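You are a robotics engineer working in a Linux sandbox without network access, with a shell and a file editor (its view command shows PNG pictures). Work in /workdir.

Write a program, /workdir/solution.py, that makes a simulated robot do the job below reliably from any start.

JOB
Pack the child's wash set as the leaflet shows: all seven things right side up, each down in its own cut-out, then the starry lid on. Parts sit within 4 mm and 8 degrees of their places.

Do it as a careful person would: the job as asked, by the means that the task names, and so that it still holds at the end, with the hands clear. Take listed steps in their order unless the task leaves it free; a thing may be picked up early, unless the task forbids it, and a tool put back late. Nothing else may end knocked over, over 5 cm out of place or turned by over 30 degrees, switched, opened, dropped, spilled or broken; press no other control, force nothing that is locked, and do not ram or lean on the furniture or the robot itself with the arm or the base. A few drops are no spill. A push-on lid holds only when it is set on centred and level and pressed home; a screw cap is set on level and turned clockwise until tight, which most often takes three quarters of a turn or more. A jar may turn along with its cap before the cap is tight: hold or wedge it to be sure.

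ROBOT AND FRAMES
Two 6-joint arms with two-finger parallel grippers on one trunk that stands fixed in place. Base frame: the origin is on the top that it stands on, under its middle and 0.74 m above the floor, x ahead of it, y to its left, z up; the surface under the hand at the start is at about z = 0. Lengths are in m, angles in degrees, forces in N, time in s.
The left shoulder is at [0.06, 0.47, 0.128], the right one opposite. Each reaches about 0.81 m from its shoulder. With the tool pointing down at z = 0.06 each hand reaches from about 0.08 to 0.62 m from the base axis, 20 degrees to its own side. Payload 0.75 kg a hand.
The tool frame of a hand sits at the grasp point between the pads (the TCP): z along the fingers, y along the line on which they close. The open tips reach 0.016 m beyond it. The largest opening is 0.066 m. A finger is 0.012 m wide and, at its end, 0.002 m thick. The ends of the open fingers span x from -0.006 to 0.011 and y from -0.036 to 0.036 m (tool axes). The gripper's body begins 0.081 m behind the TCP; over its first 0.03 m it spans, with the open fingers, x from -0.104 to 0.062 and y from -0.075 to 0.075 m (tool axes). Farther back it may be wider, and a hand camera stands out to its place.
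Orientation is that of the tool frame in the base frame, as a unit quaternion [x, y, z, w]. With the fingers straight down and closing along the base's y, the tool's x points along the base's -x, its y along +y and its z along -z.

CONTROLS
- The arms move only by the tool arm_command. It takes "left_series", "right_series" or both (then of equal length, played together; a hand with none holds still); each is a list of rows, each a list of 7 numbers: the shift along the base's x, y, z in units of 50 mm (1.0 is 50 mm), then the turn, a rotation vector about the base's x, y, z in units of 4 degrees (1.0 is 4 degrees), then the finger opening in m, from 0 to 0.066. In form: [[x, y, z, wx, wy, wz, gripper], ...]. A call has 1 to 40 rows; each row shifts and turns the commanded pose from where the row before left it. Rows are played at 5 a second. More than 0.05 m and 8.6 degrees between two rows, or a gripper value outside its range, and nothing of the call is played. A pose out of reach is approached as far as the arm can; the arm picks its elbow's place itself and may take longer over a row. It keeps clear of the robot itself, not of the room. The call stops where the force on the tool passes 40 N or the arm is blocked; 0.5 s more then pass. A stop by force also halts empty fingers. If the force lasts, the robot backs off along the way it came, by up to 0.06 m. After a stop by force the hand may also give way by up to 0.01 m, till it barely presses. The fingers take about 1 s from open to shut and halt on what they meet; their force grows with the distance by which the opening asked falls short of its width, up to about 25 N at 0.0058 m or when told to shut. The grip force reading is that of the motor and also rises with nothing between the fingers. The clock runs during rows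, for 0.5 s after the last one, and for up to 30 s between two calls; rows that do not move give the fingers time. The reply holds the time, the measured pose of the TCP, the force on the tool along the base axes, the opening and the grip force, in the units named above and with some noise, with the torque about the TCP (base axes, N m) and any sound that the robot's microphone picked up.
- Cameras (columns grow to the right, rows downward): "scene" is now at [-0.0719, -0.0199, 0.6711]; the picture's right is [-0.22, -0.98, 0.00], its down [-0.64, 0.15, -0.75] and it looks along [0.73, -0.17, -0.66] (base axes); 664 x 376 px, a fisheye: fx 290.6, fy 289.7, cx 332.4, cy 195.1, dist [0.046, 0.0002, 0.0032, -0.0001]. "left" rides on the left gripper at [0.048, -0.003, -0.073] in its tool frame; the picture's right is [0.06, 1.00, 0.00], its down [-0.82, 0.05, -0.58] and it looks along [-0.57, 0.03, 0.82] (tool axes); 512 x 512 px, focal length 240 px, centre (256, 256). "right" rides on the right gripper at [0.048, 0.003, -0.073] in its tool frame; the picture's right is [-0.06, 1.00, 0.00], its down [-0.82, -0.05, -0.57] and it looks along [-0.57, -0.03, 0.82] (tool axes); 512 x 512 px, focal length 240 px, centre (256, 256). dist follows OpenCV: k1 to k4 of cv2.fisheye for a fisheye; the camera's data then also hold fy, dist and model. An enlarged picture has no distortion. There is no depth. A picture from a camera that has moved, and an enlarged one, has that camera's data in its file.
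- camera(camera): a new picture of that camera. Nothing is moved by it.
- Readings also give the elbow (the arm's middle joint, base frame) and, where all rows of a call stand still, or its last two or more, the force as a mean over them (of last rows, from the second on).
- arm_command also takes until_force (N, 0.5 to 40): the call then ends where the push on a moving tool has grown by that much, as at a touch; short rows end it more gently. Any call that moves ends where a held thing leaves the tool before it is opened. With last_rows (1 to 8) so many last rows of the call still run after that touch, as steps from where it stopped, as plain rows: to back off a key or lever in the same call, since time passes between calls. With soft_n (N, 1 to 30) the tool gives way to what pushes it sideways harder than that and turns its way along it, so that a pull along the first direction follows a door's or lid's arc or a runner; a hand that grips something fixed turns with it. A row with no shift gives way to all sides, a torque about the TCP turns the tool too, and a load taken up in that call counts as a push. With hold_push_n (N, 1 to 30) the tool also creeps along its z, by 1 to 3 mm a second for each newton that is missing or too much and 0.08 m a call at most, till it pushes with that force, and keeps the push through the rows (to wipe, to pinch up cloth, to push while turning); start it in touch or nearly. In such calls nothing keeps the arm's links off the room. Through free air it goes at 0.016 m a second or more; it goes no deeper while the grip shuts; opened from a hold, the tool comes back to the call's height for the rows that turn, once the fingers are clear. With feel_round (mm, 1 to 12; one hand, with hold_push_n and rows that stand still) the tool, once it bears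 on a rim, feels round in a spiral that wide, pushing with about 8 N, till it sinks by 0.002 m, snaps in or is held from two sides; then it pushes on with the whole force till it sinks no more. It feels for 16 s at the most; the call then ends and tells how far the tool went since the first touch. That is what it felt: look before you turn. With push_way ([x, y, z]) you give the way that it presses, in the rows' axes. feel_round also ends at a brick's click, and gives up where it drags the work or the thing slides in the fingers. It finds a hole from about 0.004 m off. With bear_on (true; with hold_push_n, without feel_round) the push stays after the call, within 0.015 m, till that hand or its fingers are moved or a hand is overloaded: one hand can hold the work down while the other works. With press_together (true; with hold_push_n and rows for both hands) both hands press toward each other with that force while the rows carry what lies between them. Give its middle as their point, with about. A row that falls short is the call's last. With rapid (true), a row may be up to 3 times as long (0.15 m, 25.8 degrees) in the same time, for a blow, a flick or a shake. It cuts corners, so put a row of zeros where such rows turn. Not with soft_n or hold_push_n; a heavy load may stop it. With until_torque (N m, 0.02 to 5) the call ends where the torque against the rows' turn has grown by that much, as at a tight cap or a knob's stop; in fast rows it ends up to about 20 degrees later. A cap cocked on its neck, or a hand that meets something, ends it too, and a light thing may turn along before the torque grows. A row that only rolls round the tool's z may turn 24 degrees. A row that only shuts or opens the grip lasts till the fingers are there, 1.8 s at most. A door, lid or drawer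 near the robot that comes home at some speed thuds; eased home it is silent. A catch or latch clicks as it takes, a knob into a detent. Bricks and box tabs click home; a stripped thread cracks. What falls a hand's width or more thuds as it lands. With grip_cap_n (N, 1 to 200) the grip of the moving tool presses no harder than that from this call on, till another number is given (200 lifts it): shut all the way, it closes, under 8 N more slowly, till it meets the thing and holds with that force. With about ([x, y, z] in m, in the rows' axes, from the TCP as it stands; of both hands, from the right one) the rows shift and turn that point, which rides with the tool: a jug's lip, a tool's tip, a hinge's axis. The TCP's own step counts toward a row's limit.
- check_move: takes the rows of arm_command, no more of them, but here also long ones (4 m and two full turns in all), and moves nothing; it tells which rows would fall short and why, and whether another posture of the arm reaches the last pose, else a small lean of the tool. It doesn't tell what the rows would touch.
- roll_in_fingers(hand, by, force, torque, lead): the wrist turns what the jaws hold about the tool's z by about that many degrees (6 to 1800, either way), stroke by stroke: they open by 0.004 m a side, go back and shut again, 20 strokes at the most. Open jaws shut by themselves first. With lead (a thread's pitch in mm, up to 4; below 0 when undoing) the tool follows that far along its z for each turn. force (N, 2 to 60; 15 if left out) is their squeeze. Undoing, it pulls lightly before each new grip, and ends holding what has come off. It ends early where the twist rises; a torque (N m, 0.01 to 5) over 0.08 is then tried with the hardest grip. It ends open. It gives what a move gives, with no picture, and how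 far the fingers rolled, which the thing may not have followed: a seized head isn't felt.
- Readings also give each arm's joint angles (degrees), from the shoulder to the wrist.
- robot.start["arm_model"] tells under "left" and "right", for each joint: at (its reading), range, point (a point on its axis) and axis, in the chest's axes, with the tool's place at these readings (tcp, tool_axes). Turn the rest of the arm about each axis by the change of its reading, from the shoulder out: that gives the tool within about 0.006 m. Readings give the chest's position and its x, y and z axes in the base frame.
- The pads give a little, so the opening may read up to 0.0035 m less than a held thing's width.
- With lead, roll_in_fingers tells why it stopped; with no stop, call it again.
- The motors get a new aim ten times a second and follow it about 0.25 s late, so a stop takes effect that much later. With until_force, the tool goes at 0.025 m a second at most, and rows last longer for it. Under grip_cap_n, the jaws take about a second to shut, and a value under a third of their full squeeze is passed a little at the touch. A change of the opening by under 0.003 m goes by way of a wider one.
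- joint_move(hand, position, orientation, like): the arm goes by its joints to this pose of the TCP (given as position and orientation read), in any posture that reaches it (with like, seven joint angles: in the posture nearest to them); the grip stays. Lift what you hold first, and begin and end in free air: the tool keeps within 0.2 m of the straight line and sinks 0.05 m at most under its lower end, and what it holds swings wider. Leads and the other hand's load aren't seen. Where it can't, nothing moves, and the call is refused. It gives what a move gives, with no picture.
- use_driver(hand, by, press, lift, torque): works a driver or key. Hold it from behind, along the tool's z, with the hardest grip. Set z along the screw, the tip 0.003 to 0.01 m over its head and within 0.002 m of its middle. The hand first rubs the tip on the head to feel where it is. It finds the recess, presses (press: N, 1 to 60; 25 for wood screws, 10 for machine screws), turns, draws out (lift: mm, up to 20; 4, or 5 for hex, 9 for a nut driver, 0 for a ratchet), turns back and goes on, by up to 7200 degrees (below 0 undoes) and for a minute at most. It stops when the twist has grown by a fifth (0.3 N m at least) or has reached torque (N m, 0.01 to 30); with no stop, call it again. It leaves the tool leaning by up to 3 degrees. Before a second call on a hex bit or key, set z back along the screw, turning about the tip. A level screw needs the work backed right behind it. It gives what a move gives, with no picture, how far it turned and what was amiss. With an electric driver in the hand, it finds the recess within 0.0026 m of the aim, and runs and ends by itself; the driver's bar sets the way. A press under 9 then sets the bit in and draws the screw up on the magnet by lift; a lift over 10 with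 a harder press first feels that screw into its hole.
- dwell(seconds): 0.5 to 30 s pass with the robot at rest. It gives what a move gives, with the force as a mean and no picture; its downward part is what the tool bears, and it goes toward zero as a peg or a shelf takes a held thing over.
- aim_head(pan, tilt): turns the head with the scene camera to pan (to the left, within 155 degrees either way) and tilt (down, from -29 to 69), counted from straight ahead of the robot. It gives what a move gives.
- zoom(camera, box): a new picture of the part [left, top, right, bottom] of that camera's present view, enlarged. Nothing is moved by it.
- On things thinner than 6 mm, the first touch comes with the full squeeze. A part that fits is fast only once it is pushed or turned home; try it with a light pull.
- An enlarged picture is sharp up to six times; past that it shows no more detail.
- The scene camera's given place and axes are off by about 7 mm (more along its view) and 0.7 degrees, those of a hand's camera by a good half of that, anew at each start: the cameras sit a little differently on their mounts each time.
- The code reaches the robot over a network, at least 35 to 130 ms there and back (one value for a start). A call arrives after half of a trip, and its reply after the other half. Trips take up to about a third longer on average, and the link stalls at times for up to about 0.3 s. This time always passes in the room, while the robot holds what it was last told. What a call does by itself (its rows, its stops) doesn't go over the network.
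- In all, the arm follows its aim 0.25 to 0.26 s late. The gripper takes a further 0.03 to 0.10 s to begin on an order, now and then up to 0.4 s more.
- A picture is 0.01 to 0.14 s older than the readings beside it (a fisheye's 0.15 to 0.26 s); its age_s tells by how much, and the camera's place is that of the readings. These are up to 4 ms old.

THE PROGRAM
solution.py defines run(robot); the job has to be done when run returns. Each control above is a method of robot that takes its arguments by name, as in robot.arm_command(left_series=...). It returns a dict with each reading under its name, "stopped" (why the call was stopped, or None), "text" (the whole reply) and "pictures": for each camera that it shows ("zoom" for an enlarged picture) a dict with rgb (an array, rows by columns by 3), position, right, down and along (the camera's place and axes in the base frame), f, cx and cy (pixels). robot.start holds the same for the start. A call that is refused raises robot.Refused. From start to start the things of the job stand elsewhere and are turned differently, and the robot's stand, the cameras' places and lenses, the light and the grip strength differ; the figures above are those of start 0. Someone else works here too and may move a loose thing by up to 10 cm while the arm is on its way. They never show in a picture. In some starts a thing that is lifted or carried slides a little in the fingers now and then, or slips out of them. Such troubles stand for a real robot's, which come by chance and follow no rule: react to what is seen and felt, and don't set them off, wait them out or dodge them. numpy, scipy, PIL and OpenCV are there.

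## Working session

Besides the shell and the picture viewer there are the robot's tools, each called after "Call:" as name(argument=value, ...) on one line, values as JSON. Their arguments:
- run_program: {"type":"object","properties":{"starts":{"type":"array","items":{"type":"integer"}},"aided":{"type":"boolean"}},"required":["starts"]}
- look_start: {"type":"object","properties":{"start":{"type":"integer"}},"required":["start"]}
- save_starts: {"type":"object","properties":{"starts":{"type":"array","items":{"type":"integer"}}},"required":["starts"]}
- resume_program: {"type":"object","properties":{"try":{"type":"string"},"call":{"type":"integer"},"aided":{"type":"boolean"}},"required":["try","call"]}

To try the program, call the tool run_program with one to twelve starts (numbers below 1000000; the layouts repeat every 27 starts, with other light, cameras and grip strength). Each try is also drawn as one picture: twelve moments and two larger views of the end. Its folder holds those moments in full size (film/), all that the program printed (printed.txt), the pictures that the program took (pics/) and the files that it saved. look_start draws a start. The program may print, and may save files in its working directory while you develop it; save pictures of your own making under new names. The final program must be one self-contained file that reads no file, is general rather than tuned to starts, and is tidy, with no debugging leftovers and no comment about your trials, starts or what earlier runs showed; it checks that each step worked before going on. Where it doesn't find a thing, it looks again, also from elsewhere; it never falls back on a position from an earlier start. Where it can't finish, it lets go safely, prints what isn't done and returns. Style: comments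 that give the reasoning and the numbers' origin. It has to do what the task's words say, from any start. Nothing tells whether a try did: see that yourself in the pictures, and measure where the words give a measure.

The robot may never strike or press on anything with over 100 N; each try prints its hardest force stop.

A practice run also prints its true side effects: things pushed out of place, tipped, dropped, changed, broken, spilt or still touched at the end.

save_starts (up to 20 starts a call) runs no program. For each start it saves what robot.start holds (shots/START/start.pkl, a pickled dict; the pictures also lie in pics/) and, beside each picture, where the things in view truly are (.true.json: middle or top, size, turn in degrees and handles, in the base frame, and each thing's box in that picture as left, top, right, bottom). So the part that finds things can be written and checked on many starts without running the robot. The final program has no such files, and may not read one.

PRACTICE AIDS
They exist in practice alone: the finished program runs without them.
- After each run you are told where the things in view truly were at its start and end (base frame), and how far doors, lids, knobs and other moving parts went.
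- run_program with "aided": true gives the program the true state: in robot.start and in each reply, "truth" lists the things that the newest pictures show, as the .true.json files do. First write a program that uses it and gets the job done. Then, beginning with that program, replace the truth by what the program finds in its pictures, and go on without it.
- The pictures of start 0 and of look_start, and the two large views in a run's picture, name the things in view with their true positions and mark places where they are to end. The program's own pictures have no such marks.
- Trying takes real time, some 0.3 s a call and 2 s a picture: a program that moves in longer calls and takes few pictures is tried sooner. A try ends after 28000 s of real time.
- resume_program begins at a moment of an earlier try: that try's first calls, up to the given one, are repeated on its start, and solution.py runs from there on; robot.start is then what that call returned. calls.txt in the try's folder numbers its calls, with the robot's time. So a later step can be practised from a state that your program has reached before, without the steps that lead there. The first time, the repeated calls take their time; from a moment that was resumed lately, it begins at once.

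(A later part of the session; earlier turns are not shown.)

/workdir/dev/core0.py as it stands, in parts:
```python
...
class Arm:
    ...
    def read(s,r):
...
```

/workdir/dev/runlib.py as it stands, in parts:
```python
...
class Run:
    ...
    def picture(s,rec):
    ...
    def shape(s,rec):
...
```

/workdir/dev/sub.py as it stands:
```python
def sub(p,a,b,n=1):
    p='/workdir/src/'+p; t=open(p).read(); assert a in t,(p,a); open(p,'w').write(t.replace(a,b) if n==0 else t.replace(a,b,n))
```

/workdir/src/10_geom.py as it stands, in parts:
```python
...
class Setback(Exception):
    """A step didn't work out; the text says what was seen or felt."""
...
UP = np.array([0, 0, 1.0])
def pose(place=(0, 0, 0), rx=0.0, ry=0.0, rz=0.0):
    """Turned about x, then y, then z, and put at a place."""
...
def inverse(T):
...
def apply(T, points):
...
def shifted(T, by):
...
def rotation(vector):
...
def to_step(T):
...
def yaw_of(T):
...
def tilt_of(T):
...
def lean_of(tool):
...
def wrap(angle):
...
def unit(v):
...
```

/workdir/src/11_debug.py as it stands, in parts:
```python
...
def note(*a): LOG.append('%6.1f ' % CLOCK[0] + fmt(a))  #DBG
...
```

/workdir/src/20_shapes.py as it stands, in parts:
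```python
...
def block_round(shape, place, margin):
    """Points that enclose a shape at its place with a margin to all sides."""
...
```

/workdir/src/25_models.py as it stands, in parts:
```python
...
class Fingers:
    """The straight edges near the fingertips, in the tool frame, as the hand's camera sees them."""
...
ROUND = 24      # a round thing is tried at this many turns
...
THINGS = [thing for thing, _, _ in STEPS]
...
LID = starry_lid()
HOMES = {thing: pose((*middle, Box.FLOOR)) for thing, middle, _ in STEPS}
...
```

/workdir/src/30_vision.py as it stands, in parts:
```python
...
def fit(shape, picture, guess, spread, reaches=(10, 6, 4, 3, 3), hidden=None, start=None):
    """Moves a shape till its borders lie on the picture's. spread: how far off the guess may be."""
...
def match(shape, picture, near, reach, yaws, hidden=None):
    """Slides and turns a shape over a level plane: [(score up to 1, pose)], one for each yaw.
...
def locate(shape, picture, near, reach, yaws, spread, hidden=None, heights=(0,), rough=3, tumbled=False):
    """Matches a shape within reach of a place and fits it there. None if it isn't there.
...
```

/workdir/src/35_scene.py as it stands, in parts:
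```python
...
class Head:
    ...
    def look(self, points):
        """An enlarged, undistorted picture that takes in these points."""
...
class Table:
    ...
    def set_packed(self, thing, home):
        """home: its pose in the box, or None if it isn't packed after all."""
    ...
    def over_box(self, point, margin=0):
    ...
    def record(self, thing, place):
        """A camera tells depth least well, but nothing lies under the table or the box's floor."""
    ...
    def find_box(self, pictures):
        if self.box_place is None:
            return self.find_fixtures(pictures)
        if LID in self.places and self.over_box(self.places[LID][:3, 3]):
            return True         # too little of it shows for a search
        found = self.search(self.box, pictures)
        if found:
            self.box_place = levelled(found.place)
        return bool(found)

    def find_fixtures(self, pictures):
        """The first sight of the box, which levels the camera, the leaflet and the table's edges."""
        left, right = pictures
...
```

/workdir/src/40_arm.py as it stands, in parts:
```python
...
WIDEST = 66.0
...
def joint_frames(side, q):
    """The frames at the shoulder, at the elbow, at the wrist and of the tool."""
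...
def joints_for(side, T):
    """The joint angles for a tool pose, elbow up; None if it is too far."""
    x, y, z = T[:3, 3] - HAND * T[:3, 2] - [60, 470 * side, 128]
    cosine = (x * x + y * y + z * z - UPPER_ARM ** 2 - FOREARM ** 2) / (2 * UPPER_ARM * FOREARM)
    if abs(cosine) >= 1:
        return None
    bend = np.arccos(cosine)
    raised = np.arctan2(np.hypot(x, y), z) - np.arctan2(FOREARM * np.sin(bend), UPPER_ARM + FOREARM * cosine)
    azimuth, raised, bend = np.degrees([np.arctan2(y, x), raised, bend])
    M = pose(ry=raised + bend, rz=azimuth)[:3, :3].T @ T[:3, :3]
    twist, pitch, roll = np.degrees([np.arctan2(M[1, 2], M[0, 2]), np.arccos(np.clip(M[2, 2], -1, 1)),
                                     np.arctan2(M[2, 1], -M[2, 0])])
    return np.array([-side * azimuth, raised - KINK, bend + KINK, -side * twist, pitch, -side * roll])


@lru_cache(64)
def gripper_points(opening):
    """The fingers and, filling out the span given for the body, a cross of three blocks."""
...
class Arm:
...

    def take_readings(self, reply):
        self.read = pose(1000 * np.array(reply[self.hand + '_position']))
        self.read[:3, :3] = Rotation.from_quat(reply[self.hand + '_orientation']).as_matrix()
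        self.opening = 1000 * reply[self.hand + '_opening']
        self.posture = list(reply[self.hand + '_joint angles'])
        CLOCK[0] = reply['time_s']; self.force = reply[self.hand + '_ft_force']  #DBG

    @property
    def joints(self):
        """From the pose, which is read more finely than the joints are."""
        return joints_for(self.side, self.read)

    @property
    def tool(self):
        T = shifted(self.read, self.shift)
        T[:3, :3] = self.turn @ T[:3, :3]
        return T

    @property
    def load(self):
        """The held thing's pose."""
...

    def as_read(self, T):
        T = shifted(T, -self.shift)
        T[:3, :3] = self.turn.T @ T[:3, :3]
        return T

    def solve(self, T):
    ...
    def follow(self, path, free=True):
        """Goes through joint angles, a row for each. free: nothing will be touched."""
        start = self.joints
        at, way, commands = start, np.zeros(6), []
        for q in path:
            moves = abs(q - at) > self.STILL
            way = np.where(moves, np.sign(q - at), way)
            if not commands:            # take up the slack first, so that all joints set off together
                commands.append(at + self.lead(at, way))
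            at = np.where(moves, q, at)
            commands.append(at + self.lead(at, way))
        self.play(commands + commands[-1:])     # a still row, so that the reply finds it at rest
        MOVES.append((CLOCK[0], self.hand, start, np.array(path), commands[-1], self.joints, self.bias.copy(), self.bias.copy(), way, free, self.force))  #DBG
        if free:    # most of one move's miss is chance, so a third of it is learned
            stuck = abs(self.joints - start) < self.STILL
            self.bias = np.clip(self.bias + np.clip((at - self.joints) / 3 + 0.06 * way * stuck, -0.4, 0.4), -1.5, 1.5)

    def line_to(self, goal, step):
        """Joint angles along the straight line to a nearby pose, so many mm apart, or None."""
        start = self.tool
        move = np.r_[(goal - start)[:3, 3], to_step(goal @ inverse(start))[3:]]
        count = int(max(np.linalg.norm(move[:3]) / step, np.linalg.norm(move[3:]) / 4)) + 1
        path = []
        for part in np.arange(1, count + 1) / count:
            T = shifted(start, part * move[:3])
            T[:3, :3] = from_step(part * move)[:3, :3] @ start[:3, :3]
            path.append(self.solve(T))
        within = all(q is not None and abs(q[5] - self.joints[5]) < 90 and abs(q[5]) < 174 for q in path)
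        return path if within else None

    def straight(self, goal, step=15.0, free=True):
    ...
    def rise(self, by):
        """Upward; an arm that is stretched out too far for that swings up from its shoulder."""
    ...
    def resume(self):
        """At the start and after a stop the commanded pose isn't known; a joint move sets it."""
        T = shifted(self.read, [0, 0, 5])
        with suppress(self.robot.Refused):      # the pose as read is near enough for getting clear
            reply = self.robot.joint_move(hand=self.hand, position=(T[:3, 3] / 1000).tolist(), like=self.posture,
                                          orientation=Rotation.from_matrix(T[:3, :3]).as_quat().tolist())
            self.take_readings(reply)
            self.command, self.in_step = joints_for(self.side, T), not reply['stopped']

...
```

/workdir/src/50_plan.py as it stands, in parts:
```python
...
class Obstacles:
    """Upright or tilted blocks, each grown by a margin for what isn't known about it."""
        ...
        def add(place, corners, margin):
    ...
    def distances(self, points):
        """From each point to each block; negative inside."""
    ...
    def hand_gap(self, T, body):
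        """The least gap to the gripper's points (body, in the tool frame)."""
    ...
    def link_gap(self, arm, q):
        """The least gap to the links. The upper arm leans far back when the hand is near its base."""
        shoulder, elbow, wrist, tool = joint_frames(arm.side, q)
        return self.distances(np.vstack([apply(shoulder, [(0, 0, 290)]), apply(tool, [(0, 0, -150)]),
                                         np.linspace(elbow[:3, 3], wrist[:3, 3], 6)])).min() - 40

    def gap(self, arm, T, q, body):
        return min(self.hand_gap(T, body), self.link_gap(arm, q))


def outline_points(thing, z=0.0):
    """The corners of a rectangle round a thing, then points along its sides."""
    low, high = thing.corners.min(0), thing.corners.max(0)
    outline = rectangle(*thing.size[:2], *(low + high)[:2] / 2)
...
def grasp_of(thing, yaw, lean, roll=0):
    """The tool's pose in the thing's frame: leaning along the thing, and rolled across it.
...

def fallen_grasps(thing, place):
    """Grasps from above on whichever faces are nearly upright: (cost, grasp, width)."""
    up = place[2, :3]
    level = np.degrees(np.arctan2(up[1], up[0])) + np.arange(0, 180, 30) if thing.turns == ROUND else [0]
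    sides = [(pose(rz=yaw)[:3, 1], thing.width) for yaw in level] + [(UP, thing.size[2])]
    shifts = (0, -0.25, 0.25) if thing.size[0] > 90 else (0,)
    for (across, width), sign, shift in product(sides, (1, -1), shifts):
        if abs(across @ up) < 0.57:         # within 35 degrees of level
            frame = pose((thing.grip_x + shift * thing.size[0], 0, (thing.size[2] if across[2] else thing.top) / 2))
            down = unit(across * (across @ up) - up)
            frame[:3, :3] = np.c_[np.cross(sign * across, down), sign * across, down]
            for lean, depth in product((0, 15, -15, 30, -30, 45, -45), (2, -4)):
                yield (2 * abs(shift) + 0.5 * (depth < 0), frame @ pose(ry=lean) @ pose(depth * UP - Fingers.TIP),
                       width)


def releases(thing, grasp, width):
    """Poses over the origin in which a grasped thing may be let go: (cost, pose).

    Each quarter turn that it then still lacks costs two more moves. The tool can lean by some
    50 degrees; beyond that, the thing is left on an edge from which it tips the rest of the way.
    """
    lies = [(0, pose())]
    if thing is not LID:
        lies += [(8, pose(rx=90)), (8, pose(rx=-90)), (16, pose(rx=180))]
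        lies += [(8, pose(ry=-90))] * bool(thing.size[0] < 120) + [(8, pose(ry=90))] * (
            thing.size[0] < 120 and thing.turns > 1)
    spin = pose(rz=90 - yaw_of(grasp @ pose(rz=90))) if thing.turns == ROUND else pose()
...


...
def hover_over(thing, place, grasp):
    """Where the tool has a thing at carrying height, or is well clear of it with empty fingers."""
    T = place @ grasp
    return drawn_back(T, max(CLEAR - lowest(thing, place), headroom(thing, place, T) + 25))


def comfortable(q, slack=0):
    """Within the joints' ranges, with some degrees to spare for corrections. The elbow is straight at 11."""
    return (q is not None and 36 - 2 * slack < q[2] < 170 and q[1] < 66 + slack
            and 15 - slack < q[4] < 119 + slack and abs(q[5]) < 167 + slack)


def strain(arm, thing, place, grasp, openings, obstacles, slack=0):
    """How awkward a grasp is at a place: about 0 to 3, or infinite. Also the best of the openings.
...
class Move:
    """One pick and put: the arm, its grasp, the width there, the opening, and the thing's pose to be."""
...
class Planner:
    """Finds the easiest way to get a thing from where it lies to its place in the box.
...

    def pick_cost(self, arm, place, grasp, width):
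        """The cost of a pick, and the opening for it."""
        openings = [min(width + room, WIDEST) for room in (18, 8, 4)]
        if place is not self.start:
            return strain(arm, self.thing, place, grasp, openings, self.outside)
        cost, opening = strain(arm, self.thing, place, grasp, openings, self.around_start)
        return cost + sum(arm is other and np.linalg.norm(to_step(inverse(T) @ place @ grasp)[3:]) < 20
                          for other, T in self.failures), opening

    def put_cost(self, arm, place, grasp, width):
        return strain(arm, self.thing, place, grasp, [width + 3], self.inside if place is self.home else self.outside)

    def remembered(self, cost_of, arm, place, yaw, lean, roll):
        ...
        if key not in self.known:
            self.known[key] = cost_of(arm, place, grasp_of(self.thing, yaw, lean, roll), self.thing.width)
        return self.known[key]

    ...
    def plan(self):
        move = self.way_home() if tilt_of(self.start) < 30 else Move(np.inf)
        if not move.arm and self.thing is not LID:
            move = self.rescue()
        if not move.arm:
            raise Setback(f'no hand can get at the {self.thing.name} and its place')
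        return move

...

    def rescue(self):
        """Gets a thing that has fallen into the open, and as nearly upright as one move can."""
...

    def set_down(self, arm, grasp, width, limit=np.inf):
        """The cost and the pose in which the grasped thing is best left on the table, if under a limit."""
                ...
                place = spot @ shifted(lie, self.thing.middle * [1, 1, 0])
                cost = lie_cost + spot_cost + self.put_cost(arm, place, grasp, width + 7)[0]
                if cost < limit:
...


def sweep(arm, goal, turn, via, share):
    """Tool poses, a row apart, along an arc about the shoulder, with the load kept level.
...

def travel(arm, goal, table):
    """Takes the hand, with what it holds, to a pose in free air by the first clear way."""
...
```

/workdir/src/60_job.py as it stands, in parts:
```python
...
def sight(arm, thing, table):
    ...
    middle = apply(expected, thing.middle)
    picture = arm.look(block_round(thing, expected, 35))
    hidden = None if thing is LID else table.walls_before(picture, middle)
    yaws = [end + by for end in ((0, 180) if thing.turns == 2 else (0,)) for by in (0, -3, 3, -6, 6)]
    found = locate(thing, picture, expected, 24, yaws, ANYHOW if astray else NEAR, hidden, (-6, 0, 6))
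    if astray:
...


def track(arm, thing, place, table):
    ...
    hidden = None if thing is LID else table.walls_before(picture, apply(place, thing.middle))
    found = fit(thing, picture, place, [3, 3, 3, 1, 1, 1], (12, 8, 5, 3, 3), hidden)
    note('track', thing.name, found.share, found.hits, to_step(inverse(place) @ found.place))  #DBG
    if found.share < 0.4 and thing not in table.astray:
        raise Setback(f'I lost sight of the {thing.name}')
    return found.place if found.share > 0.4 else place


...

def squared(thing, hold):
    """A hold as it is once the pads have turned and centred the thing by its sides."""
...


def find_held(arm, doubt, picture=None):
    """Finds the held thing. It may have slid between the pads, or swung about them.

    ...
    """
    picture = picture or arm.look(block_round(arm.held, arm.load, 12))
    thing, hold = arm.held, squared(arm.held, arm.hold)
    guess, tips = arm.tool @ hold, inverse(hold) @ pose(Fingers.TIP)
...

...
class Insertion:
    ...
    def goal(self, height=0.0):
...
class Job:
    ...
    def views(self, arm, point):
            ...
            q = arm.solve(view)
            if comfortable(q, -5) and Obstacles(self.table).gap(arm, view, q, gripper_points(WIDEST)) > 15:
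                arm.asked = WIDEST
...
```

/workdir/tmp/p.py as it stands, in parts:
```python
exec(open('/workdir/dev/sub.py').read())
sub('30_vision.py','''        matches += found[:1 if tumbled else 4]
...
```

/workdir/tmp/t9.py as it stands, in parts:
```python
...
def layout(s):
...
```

```bash
cd /workdir; cat > tmp/p1.py <<'E'
exec(open('/workdir/dev/sub.py').read())
f='40_arm.py'
sub(f,'''    """The joint angles for a tool pose, elbow up; None if it is too far."""
''','''    """The joint angles for a tool pose, elbow up. For one that is too far, the elbow is straight."""
''')
sub(f,'''    if abs(cosine) >= 1:
        return None
    bend = np.arccos(cosine)
''','''    cosine = np.clip(cosine, -1, 1)
    bend = np.arccos(cosine)
''')
sub(f,'''@lru_cache(64)
def gripper_points''','''def in_range(q, last):
    """Whether the elbow and the wrist keep off their ends, or at least get no nearer to them."""
    return q[2] > min(18, last[2] - 0.1) and q[4] < max(124, last[4] + 0.1) and abs(q[5]) < max(174, abs(last[5]) + 0.1)


@lru_cache(64)
def gripper_points''')
sub(f,'''    @property
    def tool(self):
        T = shifted(self.read, self.shift)
        T[:3, :3] = self.turn @ T[:3, :3]
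        return T
''','''    @property
    def tool(self):
        return self.as_true(self.read)
''')
sub(f,'''    def as_read(self, T):
''','''    def as_true(self, T):
        T = shifted(T, self.shift)
        T[:3, :3] = self.turn @ T[:3, :3]
        return T

    def as_read(self, T):
''')
sub(f,'''        if free:    # most of one move's miss is chance, so a third of it is learned
''','''        if free and abs(at - self.joints).max() > 3:        # a free move misses by under 2 degrees
            raise Setback(f'the {self.hand} arm is held back')
        if free:    # most of one move's miss is chance, so a third of it is learned
''')
sub(f,'''        within = all(q is not None and abs(q[5] - self.joints[5]) < 90 and abs(q[5]) < 174 for q in path)
''','''        within = all(in_range(q, self.joints) and abs(q[5] - self.joints[5]) < 90 for q in path)
''')
sub(f,'''        T = shifted(self.read, [0, 0, 5])
        with suppress''','''        raised = self.joints - [0, 0.7, 0, 0, 0, 0]
        T = joint_frames(self.side, raised)[3]
        with suppress''')
sub(f,'''self.command, self.in_step = joints_for(self.side, T), not reply['stopped']''','''self.command, self.in_step = raised, not reply['stopped']''')

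f='50_plan.py'
sub(f,'''        """The least gap to the links. The upper arm leans far back when the hand is near its base."""
        shoulder, elbow, wrist, tool = joint_frames(arm.side, q)
        return self.distances(np.vstack([apply(shoulder, [(0, 0, 290)]), apply(tool, [(0, 0, -150)]),
                                         np.linspace(elbow[:3, 3], wrist[:3, 3], 6)])).min() - 40
''','''        """The least gap to the links. The upper arm leans far back when the hand is near its base.

        There the robot also holds its gripper off, by up to 110 mm from the first axis.
        """
        shoulder, elbow, wrist, tool = joint_frames(arm.side, q)
        gap = self.distances(np.vstack([apply(shoulder, [(0, 0, 290)]), apply(tool, [(0, 0, -150)]),
                                        np.linspace(elbow[:3, 3], wrist[:3, 3], 6)])).min() - 40
        if q[2] < 130:
            return gap
        from_shoulder = np.maximum(apply(tool, gripper_points(WIDEST)) - arm.shoulder, [-np.inf, -np.inf, 0])
        return min(gap, np.linalg.norm(from_shoulder, axis=1).min() - 114)
''')
sub(f,'''    return (q is not None and 36 - 2 * slack < q[2] < 170 and q[1] < 66 + slack
            and 15 - slack < q[4] < 119 + slack and abs(q[5]) < 167 + slack)
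''','''    return (36 - 2 * slack < q[2] < 170 and q[1] < 66 + slack
            and 15 - slack < q[4] < 119 + slack and abs(q[5]) < 167 + slack)
''')
sub(f,'''    T = place @ grasp
    q = arm.solve(T)
    above = arm.solve(hover_over(thing, place, grasp)) if comfortable(q, slack) else None
    best = np.inf, None
    if not comfortable(above, slack) or abs(q[5] - above[5]) > 90:
        return best
    posture = (lean_of(T) / 33) ** 2 + (max(55 - min(q[2], above[2]), 0) / 15) ** 2 + (q[5] / 400) ** 2
''','''    T, best = place @ grasp, (np.inf, None)
    q = arm.solve(T)
    if not comfortable(q, slack):
        return best
    above = arm.solve(hover_over(thing, place, grasp))
    if not comfortable(above, slack) or abs(q[5] - above[5]) > 90:
        return best
    elbow = max(55 - min(q[2], above[2]), q[2] - 145, 0)
    posture = (lean_of(T) / 33) ** 2 + (elbow / 15) ** 2 + (q[5] / 400) ** 2
''')
old=open('src/50_plan.py').read(); old=old[old.index('def travel('):]
sub(f,old,'''def ways(arm, goal):
    """Paths in joint angles: arcs, straight there or by way of open places, then the joints' own line."""
    turn = wrap(yaw_of(goal @ pose(rz=90)) - yaw_of(arm.tool @ pose(rz=90)))
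    height = max(arm.tool[2, 3], goal[2, 3])
    vias = [(None, 0)] + [(np.array([x, arm.side * y, z]), share) for z in (height, max(height, 210))
                          for x, y in ((300, 200), (300, 80), (380, 330), (240, 300), (230, 130))
                          for share in (0.5, 0, 1)]
    for (via, share), whole_turn in product(vias, (turn, turn - np.copysign(360, turn))):
        yield map(arm.solve, sweep(arm, goal, whole_turn, via, share))
    end = arm.solve(goal)
    yield np.linspace(arm.joints, end, int(abs(end - arm.joints).max() / 4) + 2)[1:]


def travel(arm, goal, table):
    """Takes the hand, with what it holds, to a pose in free air by the first clear way."""
    obstacles, body = Obstacles(table, arm.held), gripper_points(max(arm.opening, arm.asked))
    if arm.held:
        body = np.vstack([body] + [apply(arm.hold, outline_points(arm.held, z)) for z in (0, arm.held.top)])
    if not comfortable(arm.solve(goal), 6):
        raise Setback(f'the {arm.hand} arm is at the end of its reach')
    if obstacles.hand_gap(arm.tool, body) < -5:
        arm.rise(40)
    enough = min(8, obstacles.gap(arm, arm.joints, body) - 2, obstacles.gap(arm, arm.solve(goal), body) - 2)
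    best, best_gap = None, enough - 8
    for way in ways(arm, goal):
        path, gap = [arm.joints], np.inf
        for q in way:
            smooth = in_range(q, path[-1]) and abs(q - path[-1]).max() < 30
            gap = min(gap, obstacles.gap(arm, q, body)) if smooth else -np.inf
            path.append(q)
            if gap <= best_gap:
                break
        if gap > best_gap:
            best, best_gap = path[1:], gap
        if best_gap >= enough:
            break
    note('travel', arm.hand, goal[:3, 3], 'gap', best_gap, 'of', enough, 'rows', best and len(best))  #DBG
    if best is None:
        arm.rise(min(40, 250 - arm.tool[2, 3]))     # the next try starts from higher up
        raise Setback(f'the {arm.hand} arm has no clear way')
    arm.follow(best)
''')
sub(f,'''    def gap(self, arm, T, q, body):
        return min(self.hand_gap(T, body), self.link_gap(arm, q))
''','''    def gap(self, arm, q, body):
        return min(self.hand_gap(arm.as_true(joint_frames(arm.side, q)[3]), body), self.link_gap(arm, q))
''')
f='60_job.py'
sub(f,'Obstacles(self.table).gap(arm, view, q, gripper_points(WIDEST))','Obstacles(self.table).gap(arm, q, gripper_points(WIDEST))')
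sub(f,'''    found = fit(thing, picture, place, [3, 3, 3, 1, 1, 1], (12, 8, 5, 3, 3), hidden)
    note('track',''','''    found = fit(thing, picture, place, [3, 3, 3, 1, 1, 1], (12, 8, 5, 3, 3), hidden)
    if found.share < 0.7:       # the hand may truly have moved otherwise than it reads
        wider = fit(thing, picture, place, [5, 5, 4, 1, 1, 2], (30, 24, 15, 8, 5, 3, 3), hidden)
        found = wider if wider.share > found.share + 0.1 else found
    note('track',''')
E
python3 tmp/p1.py; grep -n "is None\|is not None" src/*.py | cut -c1-170; grep -B1 -A1 "lost sight" runs/018*/log.txt | cut -c1-200
```

```text
src/11_debug.py:7:    if getattr(p, 'draw', None) is not None: p.draw.append(draw)  #DBG
src/20_shapes.py:88:        points, along, out = flat_border(outline[::-1] if edge is None else edge, 0, spacing, edge is None)
src/30_vision.py:138:    hidden = picture.hidden if hidden is None else picture.hidden | hidden
src/30_vision.py:143:    place, bloom = guess if start is None else start, 0.0
src/30_vision.py:188:    known = 1 - (picture.hidden if hidden is None else picture.hidden | hidden)
src/30_vision.py:212:    if shape.words is not None and apply(inverse(found.place), picture.place[:3, 3])[2] > shape.top + 10:
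src/30_vision.py:264:    LOCATES.append(dict(name=shape.name, index=picture.index, place=picture.place.copy(), gain=picture.gain, t=CLOCK[0], near=near, reach=reach, yaws
src/35_scene.py:35:        if self.gain is None:
src/35_scene.py:118:        if home is None:
src/35_scene.py:165:        if self.box_place is None:
src/35_scene.py:170:        if self.box_place is None:
src/35_scene.py:192:        if self.leaflet is None:
src/35_scene.py:211:            if self.leaflet is not None:
src/35_scene.py:240:        if shape is self.box and self.box_place is None:
src/40_arm.py:183:        if path is None:
src/40_arm.py:241:        if points is None:
src/40_arm.py:249:        if self.gain is None:
src/50_plan.py:34:        if table.leaflet is not None:
src/50_plan.py:42:            loose = [(table.box, table.box_place)] if table.box_place is not None else []
src/50_plan.py:289:                best = best if move.goal is None else move
src/50_plan.py:318:    stops = [(start[:3, 3], 0)] + ([] if via is None else [(via, share)]) + [(goal[:3, 3], 1)]
src/50_plan.py:370:    if best is None:
src/60_job.py:350:            put_on_table(arm, self.table.places[arm.held] if goal is None else goal, self.table)
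src/60_job.py:356:        for arm in sorted(self.arms, key=lambda arm: arm.held is not None):
runs/018_start39/log.txt- 146.5 track balm tin 0.19 7 [-1.4 -0.5 0.3 0.2 0.1 0.0]
runs/018_start39/log.txt: 146.5 SETBACK I lost sight of the balm tin
runs/018_start39/log.txt- 148.2 travel left [300.0 380.0 300.0] via None gap 26.45 of 8 rows 23
--
runs/018_start40/log.txt-  66.0 track toothbrush carton 0.00 0 [0.0 0.0 0.0 0.0 0.0 0.0]
runs/018_start40/log.txt:  66.0 SETBACK I lost sight of the toothbrush carton
runs/018_start40/log.txt-  67.7 travel left [300.0 380.0 300.0] via None gap 17.29 of 8 rows 15
--
runs/018_start42/log.txt- 126.9 track tooth gel carton 0.00 0 [0.0 0.0 0.0 0.0 0.0 0.0]
runs/018_start42/log.txt: 126.9 SETBACK I lost sight of the tooth gel carton
runs/018_start42/log.txt- 128.6 travel left [300.0 380.0 300.0] via None gap 47.43 of 8 rows 13
--
runs/018_start43/log.txt- 202.9 track shampoo 0.31 37 [-0.3 -3.7 2.0 -0.5 0.8 -0.9]
runs/018_start43/log.txt: 202.9 SETBACK I lost sight of the shampoo
runs/018_start43/log.txt- 204.7 travel left [300.0 380.0 300.0] via None gap 33.75 of 8 rows 14
--
runs/018_start46/log.txt- 104.1 track balm tin 0.00 0 [0.0 0.0 0.0 0.0 0.0 0.0]
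runs/018_start46/log.txt: 104.1 SETBACK I lost sight of the balm tin
runs/018_start46/log.txt- 105.9 travel left [300.0 380.0 300.0] via None gap 40.34 of 8 rows 16
--
runs/018_start49/log.txt-  96.9 track balm tin 0.17 6 [0.4 -0.3 -0.5 -0.1 0.1 -0.0]
runs/018_start49/log.txt:  96.9 SETBACK I lost sight of the balm tin
runs/018_start49/log.txt-  98.6 travel left [300.0 380.0 300.0] via None gap 53.97 of 8 rows 9
--
runs/018_start49/log.txt- 110.5 track balm tin 0.19 7 [0.9 0.3 -0.4 -0.0 0.2 -0.0]
runs/018_start49/log.txt: 110.5 SETBACK I lost sight of the balm tin
runs/018_start49/log.txt- 112.3 travel left [300.0 380.0 300.0] via None gap 54.07 of 8 rows 9
```

```bash
cd /workdir; cat > tmp/k1.py <<'E'
exec(open('/workdir/dev/runlib.py').read())
import re
for d in sorted(glob.glob('runs/01[58]_*')):
    r=Run(d[5:])
    for l in open(d+'/log.txt'):
        m=re.match(r' *([\d.]+) track (.*?) ([\d.]+) (\d+) \[',l)
        if m and float(m[3])<0.7:
            rec=[x for x in r.fits if abs(x['t']-float(m[1]))<0.06 and x['name']==m[2]][0]
            p=r.picture(rec); th=r.shape(rec); g=rec['guess']; t0=time.time()
            w=fit(th,p,g,[5,5,4,1,1,2],(30,24,15,8,5,3,3))
            o=locate(th,p,g,12,(0,),[4,4,4,1,1,2],None,(-3,3))
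            print(d[5:],m[1],m[2][:8],m[3],'| %.2f'%w.share,to_step(inverse(g)@w.place)[:3].round(1),'|',o and ('%.2f'%o.share,to_step(inverse(g)@o.place)[[0,1,2,5]].round(1)))
E
python3 tmp/k1.py | cut -c1-170
```

```text
015_start10 372.4 cream ti 0.61 | 0.81 [-0.6 -1.7  1.2] | ('0.78', array([-0.6, -1.7,  1.2, -0.2]))
015_start10 376.6 cream ti 0.61 | 0.67 [ 0.  -0.7  0.6] | ('0.67', array([ 0. , -0.7,  0.6, -0. ]))
015_start11 48.7 toothbru 0.61 | 0.61 [-1.1 -1.4 -0.1] | ('0.60', array([-1.1, -1.4, -0.1, -0.1]))
015_start11 50.0 toothbru 0.64 | 0.64 [-0.3 -0.3 -0.1] | ('0.58', array([-2.5, -0.6,  0.7, -0. ]))
015_start11 241.6 soap car 0.32 | 0.32 [-1.6 -0.6  1.7] | None
018_start39 146.5 balm tin 0.19 | 0.92 [-4.3 -0.8  0.3] | ('0.92', array([-4.6, -1. ,  0.1, -0.1]))
018_start39 303.1 soap car 0.58 | 0.58 [-1.1 -0.8 -0.3] | ('0.60', array([-1.1, -0.8, -0.2,  0.4]))
018_start39 307.1 soap car 0.62 | 0.62 [-0.5 -0.8  0.1] | ('0.62', array([-0.5, -0.8,  0.2,  0.2]))
018_start40 66.0 toothbru 0.00 | 0.00 [0. 0. 0.] | None
018_start41 199.4 soap car 0.60 | 0.61 [-0.3  0.8  0.4] | ('0.61', array([-0.3,  0.8,  0.4,  0.2]))
018_start41 200.8 soap car 0.68 | 0.68 [-0.4  0.1 -0.5] | ('0.68', array([-0.4,  0.1, -0.5,  0.3]))
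018_start42 126.9 tooth ge 0.00 | 0.00 [0. 0. 0.] | None
018_start43 202.9 shampoo 0.31 | 0.97 [0.2 4.3 2.6] | ('0.98', array([ 0.2,  4.3,  2.6, -1.4]))
018_start44 57.8 toothbru 0.56 | 0.56 [ 0.7  0.5 -0. ] | ('0.56', array([ 0.7,  0.5, -0. , -0.3]))
018_start44 59.2 toothbru 0.68 | 0.68 [ 0.4 -0.  -0.1] | ('0.68', array([ 0.4, -0. , -0.1, -0. ]))
018_start44 285.1 bath boa 0.60 | 0.60 [0.1 0.3 0.1] | None
018_start45 60.5 toothbru 0.55 | 0.55 [-1.7  0.2 -0.6] | ('0.55', array([-1.7,  0.2, -0.6,  0.3]))
018_start45 62.0 toothbru 0.54 | 0.55 [-0.4  0.4 -0.8] | ('0.55', array([-0.6,  0.4, -0.7,  0.3]))
018_start46 62.9 toothbru 0.51 | 0.24 [-4.3  1.8  1.9] | ('0.53', array([ 0. , -1. , -1.2,  0.3]))
018_start46 64.5 toothbru 0.53 | 0.44 [-11.1   1.3   5.6] | ('0.54', array([ 0.8, -0.3, -0.9,  0.1]))
018_start46 104.1 balm tin 0.00 | 0.00 [0. 0. 0.] | None
018_start46 305.7 soap car 0.45 | 0.43 [-1.2 -2.4  0.2] | ('0.45', array([-1.2, -2.4,  0.2,  0.4]))
018_start46 307.4 soap car 0.57 | 0.57 [-0.5 -1.2  0.2] | ('0.58', array([-0.5, -1.2,  0.2,  0.2]))
018_start46 412.3 soap car 0.29 | 0.77 [ 2.  -5.1 -1.5] | ('0.77', array([ 2. , -5.1, -1.5, -0.4]))
018_start46 483.4 soap car 0.29 | 0.35 [-0.5 -0.  -1.4] | ('0.67', array([ -1.4, -12.7,  -7.3,   2.9]))
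018_start46 591.8 soap car 0.02 | 0.10 [ 0.9 -5.9 -2.1] | None
018_start46 593.6 soap car 0.04 | 0.10 [-1.6 -7.7 -2.9] | None
018_start49 96.9 balm tin 0.17 | 1.00 [ 0.7  3.2 -0.4] | ('1.00', array([ 0.7,  3.2, -0.4,  0.3]))
018_start49 110.5 balm tin 0.19 | 0.97 [0.6 2.9 0.7] | ('0.97', array([ 0.7,  3. ,  0.6, -0.1]))
018_start50 272.2 soap car 0.69 | 0.66 [-0.1  0.5 -0. ] | ('0.67', array([-0.1,  0.5,  0. ,  0.1]))
```

```bash
cd /workdir; sed -i 's/    if found.share < 0.7:       # the hand may truly/    if found.share < 0.75:      # the hand may truly/' src/60_job.py; cat > tmp/k2.py <<'E'
import re,glob,numpy as np
for d in sorted(glob.glob('runs/01[2-8]_*')):
    last={}; touched=set()
    try: L=open(d+'/log.txt').read().splitlines()
    except: continue
    for l in L:
        m=re.match(r' *([\d.]+) gripped (.*?) [\d.]+ \[',l)
        if m: touched.add(m[2])
        m=re.match(r' *([\d.]+) search (.*?) ([\d.]+) ([\d.]+) (\d+) \[(.*?)\] ([-\d.]+)',l)
        if m and m[2] not in touched:
            p=np.array(list(map(float,m[6].split()))+[float(m[7])])
            if m[2] in last and np.linalg.norm((p-last[m[2]])[:2])>18:
                q=last[m[2]]; print(d[5:],m[1],m[2],q[:2],p[:2],'dist %.0f'%np.linalg.norm((p-q)[:2]),'yaw %.0f'%((p[3]-q[3]+180)%360-180),'r %.0f -> %.0f'%tuple(np.hypot(x[0]-60,abs(x[1])-470) for x in(q,p)))
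            last[m[2]]=p
E
python3 tmp/k2.py
```

```text
014_start0 83.2 balm tin [116.5 255.7] [ 48.3 216.7] dist 79 yaw -9 r 222 -> 254
014_start14 74.3 balm tin [305.5 479.5] [227.6 492.2] dist 79 yaw 0 r 246 -> 169
014_start14 74.3 shampoo [478.1 112.8] [482.9  93.1] dist 20 yaw -180 r 550 -> 566
016_start2 139.2 balm tin [245.6 254.7] [224.3 180.7] dist 77 yaw -1 r 284 -> 333
018_start39 130.5 lid [ 368.1 -393.2] [ 447.  -429.1] dist 87 yaw 1 r 318 -> 389
018_start40 71.7 toothbrush carton [637.4 274.9] [716.6 287.9] dist 80 yaw -1 r 609 -> 681
018_start42 132.2 tooth gel carton [357.7 460.6] [298.2 422.7] dist 71 yaw 9 r 298 -> 243
018_start46 110.2 balm tin [457.6  62.1] [440.7 114. ] dist 55 yaw 0 r 570 -> 521
```

```bash
cd /workdir; cat > tmp/p2.py <<'E'
exec(open('/workdir/dev/sub.py').read())
f='50_plan.py'
t=open('src/'+f).read()
sub(f,t[t.index('def fallen_grasps'):t.index('def releases')],'''def rough_grasps(thing, place, rolls):
    """Grasps from above on whichever faces are nearly upright: (cost, grasp, width).

    A rolled one rolls the thing as it closes, provided that its higher finger gets past the edge.
    """
    up = place[2, :3]
    level = np.degrees(np.arctan2(up[1], up[0])) + np.arange(0, 180, 30) if thing.turns == ROUND else [0]
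    sides = [(pose(rz=yaw)[:3, 1], thing.width) for yaw in level] + [(UP, thing.size[2])]
    shifts = (0, -0.25, 0.25) if thing.size[0] > 90 else (0,)
    for (across, width), sign, shift in product(sides, (1, -1), shifts):
        if abs(across @ up) < 0.57:         # within 35 degrees of level
            frame = pose((thing.grip_x + shift * thing.size[0], 0, (thing.size[2] if across[2] else thing.top) / 2))
            down = unit(across * (across @ up) - up)
            frame[:3, :3] = np.c_[np.cross(sign * across, down), sign * across, down]
            height = np.ptp(thing.solids[0].corners @ down)
            for roll, lean, depth in product(rolls, (0, 15, -15, 30, -30, 45, -45), (2, -1, -4)):
                edge = (width * np.sin(np.radians(abs(roll))) - height * np.cos(np.radians(roll))) / 2
                if depth > edge + 2.5:
                    yield (2 * abs(shift) + (2 - depth) / 12 + abs(roll) / 10,
                           frame @ pose(rx=roll) @ pose(ry=lean) @ pose(depth * UP - Fingers.TIP), width)


def squared(thing, hold, width):
    """A hold as it is once the pads have turned and centred the thing by the faces that they meet."""
    line = hold[1, :3]      # along which they close, in the thing's frame
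    faces = UP if abs(line[2]) > 0.7 else [thing.turns == ROUND or thing is LID, 1, 0]
    axis = np.cross(hold[:3, :3] @ unit(line * faces), [0, 1, 0])
    turn = rotation(unit(axis) * np.degrees(np.arcsin(np.linalg.norm(axis))))
    hold = pose(Fingers.TIP) @ turn @ pose(-Fingers.TIP) @ hold
    return shifted(hold, [0, -apply(hold, UP * width / 2)[1], 0])


''')
sub(f,'''    def pick_cost(self, arm, place, grasp, width):
        """The cost of a pick, and the opening for it."""
        openings = [min(width + room, WIDEST) for room in (18, 8, 4)]
        if place is not self.start:
            return strain(arm, self.thing, place, grasp, openings, self.outside)
        cost, opening = strain(arm, self.thing, place, grasp, openings, self.around_start)
''','''    def pick_cost(self, arm, place, grasp, slack=0):
        """The cost of a pick, and the opening for it."""
        span = LID.width if self.thing is LID else np.ptp(self.thing.corners @ grasp[:3, 1])
        openings = [min(round(span) + room, WIDEST) for room in (18, 8, 4)]
        if place is not self.start:
            return strain(arm, self.thing, place, grasp, openings, self.outside)
        cost, opening = strain(arm, self.thing, place, grasp, openings, self.around_start, slack)
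''')
sub(f,'''    def put_cost(self, arm, place, grasp, width):
        return strain(arm, self.thing, place, grasp, [width + 3], self.inside if place is self.home else self.outside)
''','''    def put_cost(self, arm, place, grasp, opening=None):
        return strain(arm, self.thing, place, grasp, [opening or self.thing.width + 3],
                      self.inside if place is self.home else self.outside)
''')
sub(f,'''cost_of(arm, place, grasp_of(self.thing, yaw, lean, roll), self.thing.width)''','''cost_of(arm, place, grasp_of(self.thing, yaw, lean, roll))''')
sub(f,'''        if not move.arm and self.thing is not LID:
            move = self.rescue()
''','''        if not move.arm and self.thing is not LID:
            move = self.rescue((0,), 0)
        if not move.arm and self.thing is not LID:
            move = self.rescue((0, 15, -15, 23, -23, 30, -30), 4)
''')
t=open('src/'+f).read()
sub(f,t[t.index('    def rescue(self)'):t.index('    def set_down')],'''    def rescue(self, rolls, slack):
        """Gets a thing that lies badly into the open, and as nearly upright as one move can."""
        thing, options, best = self.thing, [], Move(np.inf)
        for (extra, grasp, width), arm in product(rough_grasps(thing, self.start, rolls), self.arms):
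            cost, opening = self.pick_cost(arm, self.start, grasp, slack)
            if opening:
                held = inverse(squared(thing, inverse(grasp), width))
                least = min((cost for cost, _ in releases(thing, held, width)), default=np.inf)
                options.append((extra + cost + least, held, Move(extra + cost, arm, grasp, width, opening)))
        for least, held, move in sorted(options, key=lambda option: option[0])[:40]:
            if least < best.cost:
                cost, move.goal = self.set_down(move.arm, held, move.width, best.cost - move.cost)
                move.cost += cost
                best = best if move.goal is None else move
        return best

''')
sub(f,'self.put_cost(arm, place, grasp, width + 7)[0]','self.put_cost(arm, place, grasp, width + 10)[0]')
f='60_job.py'
t=open('src/'+f).read()
sub(f,t[t.index('def squared'):t.index('def find_held')],'')
sub(f,'squared(arm.held, arm.hold)','squared(arm.held, arm.hold, arm.opening + 1)')
sub(f,'squared(thing, hold)','squared(thing, hold, arm.opening + 1)')
sub(f,'''    picture = arm.look(block_round(thing, expected, 35))''','''    picture = arm.look(block_round(thing, expected, 40))''')
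sub(f,'''locate(thing, picture, expected, 24, yaws''','''locate(thing, picture, expected, 32, yaws''')
f='35_scene.py'
sub(f,'''        if found:
            self.record(thing, found.place)
        return bool(found)
''','''        if found:
            self.record(thing, found.place)
            if found.share > 0.9 and tilt_of(found.place) < 3 and not self.over_box(found.place[:3, 3], 20):
                self.astray.discard(thing)      # on any other face, a sixth of its borders would be amiss
        return bool(found)
''')
E
python3 tmp/p2.py; grep -n "travel(arm, goal" -A6 src/50_plan.py | head -12; (python3 tmp/t9.py $(seq 0 13) > tmp/o1.txt & python3 tmp/t9.py $(seq 14 26) > tmp/o2.txt; wait); cat tmp/o1.txt tmp/o2.txt
```

```text
367:def travel(arm, goal, table):
368-    """Takes the hand, with what it holds, to a pose in free air by the first clear way."""
369-    obstacles, body = Obstacles(table, arm.held), gripper_points(max(arm.opening, arm.asked))
370-    if arm.held:
371-        body = np.vstack([body] + [apply(arm.hold, outline_points(arm.held, z)) for z in (0, arm.held.top)])
372-    if not comfortable(arm.solve(goal), 6):
373-        raise Setback(f'the {arm.hand} arm is at the end of its reach')
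0 l+0/0.1>r+24/2.2  l-16/0.7>r-8/0.4  l+16/0.8  l+0/0.2>r+0/0.6n  l+0/0.3  l+24/1.3  r+0/0.1  r+8/0.2 35s
1 l+0/0.6  l-24/1.6  l+0/0.1  l+8/0.3  l+16/1.7  l+16/0.5  l-8/0.4>r-8/0.4  r+0/0.0 1s
2 l+0/0.6  l-8/0.4  l+8/0.2  l+0/0.1  l+24/1.5  l+8/0.2  l+0/0.2  r+16/1.1 1s
3 l+0/0.6  l-8/0.5  l+0/0.1  l+0/0.1  l-8/0.6  l-24/1.3  l-8/0.4  r+0/0.1 1s
4 l+0/0.6  l+16/0.9  l+0/0.1  l-16/0.8  l+0/0.2  l+16/0.6  l+0/0.1>r+8/0.6  r+16/0.5 2s
5 l+16/1.6  l-8/0.5  l+8/0.4  l+0/0.1  l+0/0.2  l+0/0.1  l+0/0.5  r+16/1.0 2s
6 l+0/0.6  l+30/1.8  l+0/0.1  l+16/0.8  l+0/0.2  l+0/0.1  r+8/0.4  r+8/0.2 1s
7 l+8/0.5>r+0/0.6  l-8/0.7  l+24/1.2  l+0/0.1  l+8/0.4  l+0/0.1  l+0/0.2  r+16/0.5 5s
8 l+0/0.6  l-8/0.4  l+0/0.1  l+0/0.1  l+8/0.3  l+0/0.3  l+8/0.6  r+8/0.2 1s
9 l+0/0.6  l-8/0.4  l+0/0.1  l+16/2.6  l+0/0.2  l+0/0.2  l+16/1.1  r+8/0.3 6s
10 l+8/0.8  r+24/1.1  l+0/0.2>r+0/0.6  l+0/0.3>r-8/0.5  l+0/0.1>r+0/0.2  l+0/0.1>r+0/0.1  l+8/0.3>r+0/0.2  r+0/0.0 4s
11 l+16/1.6  l+24/1.8  l+0/0.1  l-16/0.8  l+0/0.2  l+0/0.1  l+8/0.6  r+0/0.0 1s
12 r+24/2.3>r+8/0.7  l+0/0.1>r-8/0.4  l+0/0.1  l+24/1.3  l+0/0.2  l+0/0.1  l+16/0.8  r+0/0.1 9s
13 l+0/2.0>l+0/0.6  l-8/0.4  l+0/0.1  l+0/0.2  l+8/0.5  l+0/0.1  r+24/2.2  r+8/0.2 6s
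14 l+0/0.6  l-8/0.4  l+0/0.1  l+8/0.7n  l+0/0.2  l+0/0.1  l-16/0.9  r+24/1.7 2s
15 l+0/0.6  l-8/0.4  l+16/0.7  l-8/0.5  l+0/0.1>r+16/0.9  l+16/0.5  l+0/0.2  r+24/1.1 11s
16 l+0/0.6  l+8/0.8  l+0/0.1  l+23/3.6>r+0/0.1  l+0/1.4>r+0/0.2  l+24/1.2  l+0/0.2>r+0/0.2  r+0/0.1 16s
17 l+0/0.6  l-8/0.8  l+0/0.1  l+0/0.2  l+8/0.3  l+0/0.1  r+30/3.4  r-16/1.0 7s
18 l+0/0.6  l+8/0.7  l-8/1.9  l+8/0.3>r+16/0.6  l-16/0.8>r+16/0.8  r+0/0.1  r+8/0.5  r+0/0.1 6s
19 l+0/0.6  l+24/1.2  l+0/0.1  l-16/0.7>l+8/0.3  l+36/3.4  l+0/0.2  l+8/0.3  r+0/0.1 8s
20 l+0/0.6  l-8/0.5  l+0/0.1  l+8/0.4  l+8/0.5  l+16/0.6  r+24/2.0  r+0/0.1 1s
21 l+0/0.6  l-8/0.4  l+0/0.1  l+16/0.7  l+0/0.2  l+0/0.1  l+16/0.8  r+30/2.4 1s
22 l+0/0.6  l+16/0.6  l+0/0.1  l+24/1.2>r+0/0.2  l-16/0.8  l+0/0.1  l+0/0.1  r+8/0.3 6s
23 l+30/3.3  l-8/0.6  l+24/1.3  r+30/2.3  l-8/0.7  l+0/0.1  l+0/0.2  r+0/0.1 5s
24 l+0/0.6  l-8/0.4  l+0/0.1  l+0/0.2  l+8/0.3  l+0/0.1  l+0/0.1  r+8/0.4 1s
25 l+8/0.7  r-8/0.5  l+0/0.1  l+24/1.1  l+0/0.3  l+0/0.1  l+16/0.8  r+8/0.2 2s
26 l+8/1.5  l+24/2.2  l+0/0.1>r+8/0.2  l+0/0.2>r+8/0.4  l+0/0.1>r+8/0.3  l+0/0.1>r+8/0.2  l+0/0.2>r+8/0.4  r+0/0.1 4s
```

```bash
cd /workdir; cat > tmp/t11.py <<'E'
exec(open('tmp/t9.py').read().split("if __name__")[0])
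rng=np.random.default_rng(int(sys.argv[1])); T0=time.time(); n=0; tested=0
while time.time()-T0<float(sys.argv[2]):
    s=int(rng.integers(27)); t,arms=layout(s); k=int(rng.integers(8)); th=(THINGS+[LID])[k]
    if th not in t.places: continue
    a=rng.uniform(0,2*np.pi); P=shifted(t.places[th],rng.uniform(55,100)*np.array([np.cos(a),np.sin(a),0]))@pose(rz=rng.normal(0,5))
    O=Obstacles(t,th); O.margins[:]=0; d=O.distances(apply(P,outline_points(th,5)))[:,1:]
    pts=apply(P,outline_points(th))
    if d.min()<10 or pts[:,1].max()>t.edges['left'] or pts[:,1].min()<-570 or pts[:,0].max()>780 or pts[:,0].min()<-60: continue
    if np.hypot(*pts[:,:2].T).min()<60: continue
    n+=1; r=min(np.linalg.norm((P[:3,3]-x.shoulder)[:2]) for x in arms)
    if 200<r<590 and d.min()>25 and np.hypot(*P[:2,3])>170 and P[1,3]<500: continue
    tested+=1
    for o in THINGS[:k]:
        if o in t.places: t.set_packed(o,HOMES[o])
    t.places[th]=P; w=''; t0=time.time(); worst=0
    try:
        for j in range(4):
            m=Planner(t,arms,th).plan(); T=t.places[th]@m.grasp; worst=max(worst,m.cost)
            w+='%s lean%+.0f roll%.0f/%.1f op%d'%(m.arm.hand[0],np.degrees(np.arcsin(-m.grasp[2,0])),abs(np.degrees(np.arcsin(m.grasp[2,1]))),m.cost,m.opening)
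            if m.final: break
            t.places[th]=m.goal; w+=' > '
    except Setback as e: w+='FAIL'; worst=99
    rad=np.degrees(np.arctan2(P[1,3]-470*np.sign(P[1,3]),P[0,3]-60))
    if worst>4.5: print(s,th.name,P[:2,3].round(0),'r %.0f'%r,'tang %.0f'%abs(wrap(2*(yaw_of(P)-rad))/2),'gap %.0f'%d.min(),d.min(0).argmin()+1,w,'%.0fs'%(time.time()-t0),flush=True)
print(n,'samples',tested,'tested')
E
(python3 tmp/t11.py 1 520 > tmp/o1.txt & python3 tmp/t11.py 2 520 > tmp/o2.txt; wait); cat tmp/o1.txt tmp/o2.txt
```

```text
13 bath boat [571. -54.] r 660 tang 79 gap 128 17 l lean+45 roll0/5.5 op54 > l lean+0 roll0/0.2 op54 1s
19 soap carton [179. 498.] r 122 tang 84 gap 13 5 FAIL 0s
5 bath boat [185. 504.] r 130 tang 55 gap 23 5 FAIL 0s
24 cream tin [188. 510.] r 134 tang 84 gap 25 5 l lean-24 roll0/7.1 op66 22s
16 shampoo [202. 474.] r 142 tang 48 gap 21 5 l lean+29 roll15/8.5 op63 > r lean+0 roll0/0.1 op58 7sTraceback (most recent call last):
  File "/workdir/tmp/t11.py", line 19, in <module>
    m=Planner(t,arms,th).plan(); T=t.places[th]@m.grasp; worst=max(worst,m.cost)
  File "/workdir/src/50_plan.py", line 275, in plan
    move = self.rescue((0, 15, -15, 23, -23, 30, -30), 4)
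  File "/workdir/src/50_plan.py", line 304, in rescue
    least = min((cost for cost, _ in releases(thing, held, width)), default=np.inf)
  File "/workdir/src/50_plan.py", line 304, in <genexpr>
    least = min((cost for cost, _ in releases(thing, held, width)), default=np.inf)
                                     ~~~~~~~~^^^^^^^^^^^^^^^^^^^^
  File "/workdir/src/50_plan.py", line 137, in releases
    lies += [(8, pose(ry=-90))] * bool(thing.size[0] < 120) + [(8, pose(ry=90))] * (
                                                              ~~~~~~~~~~~~~~~~~~~^~~
        thing.size[0] < 120 and thing.turns > 1)
        ~~~~~~~~~~~~~~~~~~~~~~~~~~~~~~~~~~~~~~~~
TypeError: can't multiply sequence by non-int of type 'numpy.bool'
Traceback (most recent call last):
  File "/workdir/tmp/t11.py", line 19, in <module>
    m=Planner(t,arms,th).plan(); T=t.places[th]@m.grasp; worst=max(worst,m.cost)
  File "/workdir/src/50_plan.py", line 275, in plan
    move = self.rescue((0, 15, -15, 23, -23, 30, -30), 4)
  File "/workdir/src/50_plan.py", line 304, in rescue
    least = min((cost for cost, _ in releases(thing, held, width)), default=np.inf)
  File "/workdir/src/50_plan.py", line 304, in <genexpr>
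    least = min((cost for cost, _ in releases(thing, held, width)), default=np.inf)
                                     ~~~~~~~~^^^^^^^^^^^^^^^^^^^^
  File "/workdir/src/50_plan.py", line 137, in releases
    lies += [(8, pose(ry=-90))] * bool(thing.size[0] < 120) + [(8, pose(ry=90))] * (
                                                              ~~~~~~~~~~~~~~~~~~~^~~
TypeError: can't multiply sequence by non-int of type 'numpy.bool'
```

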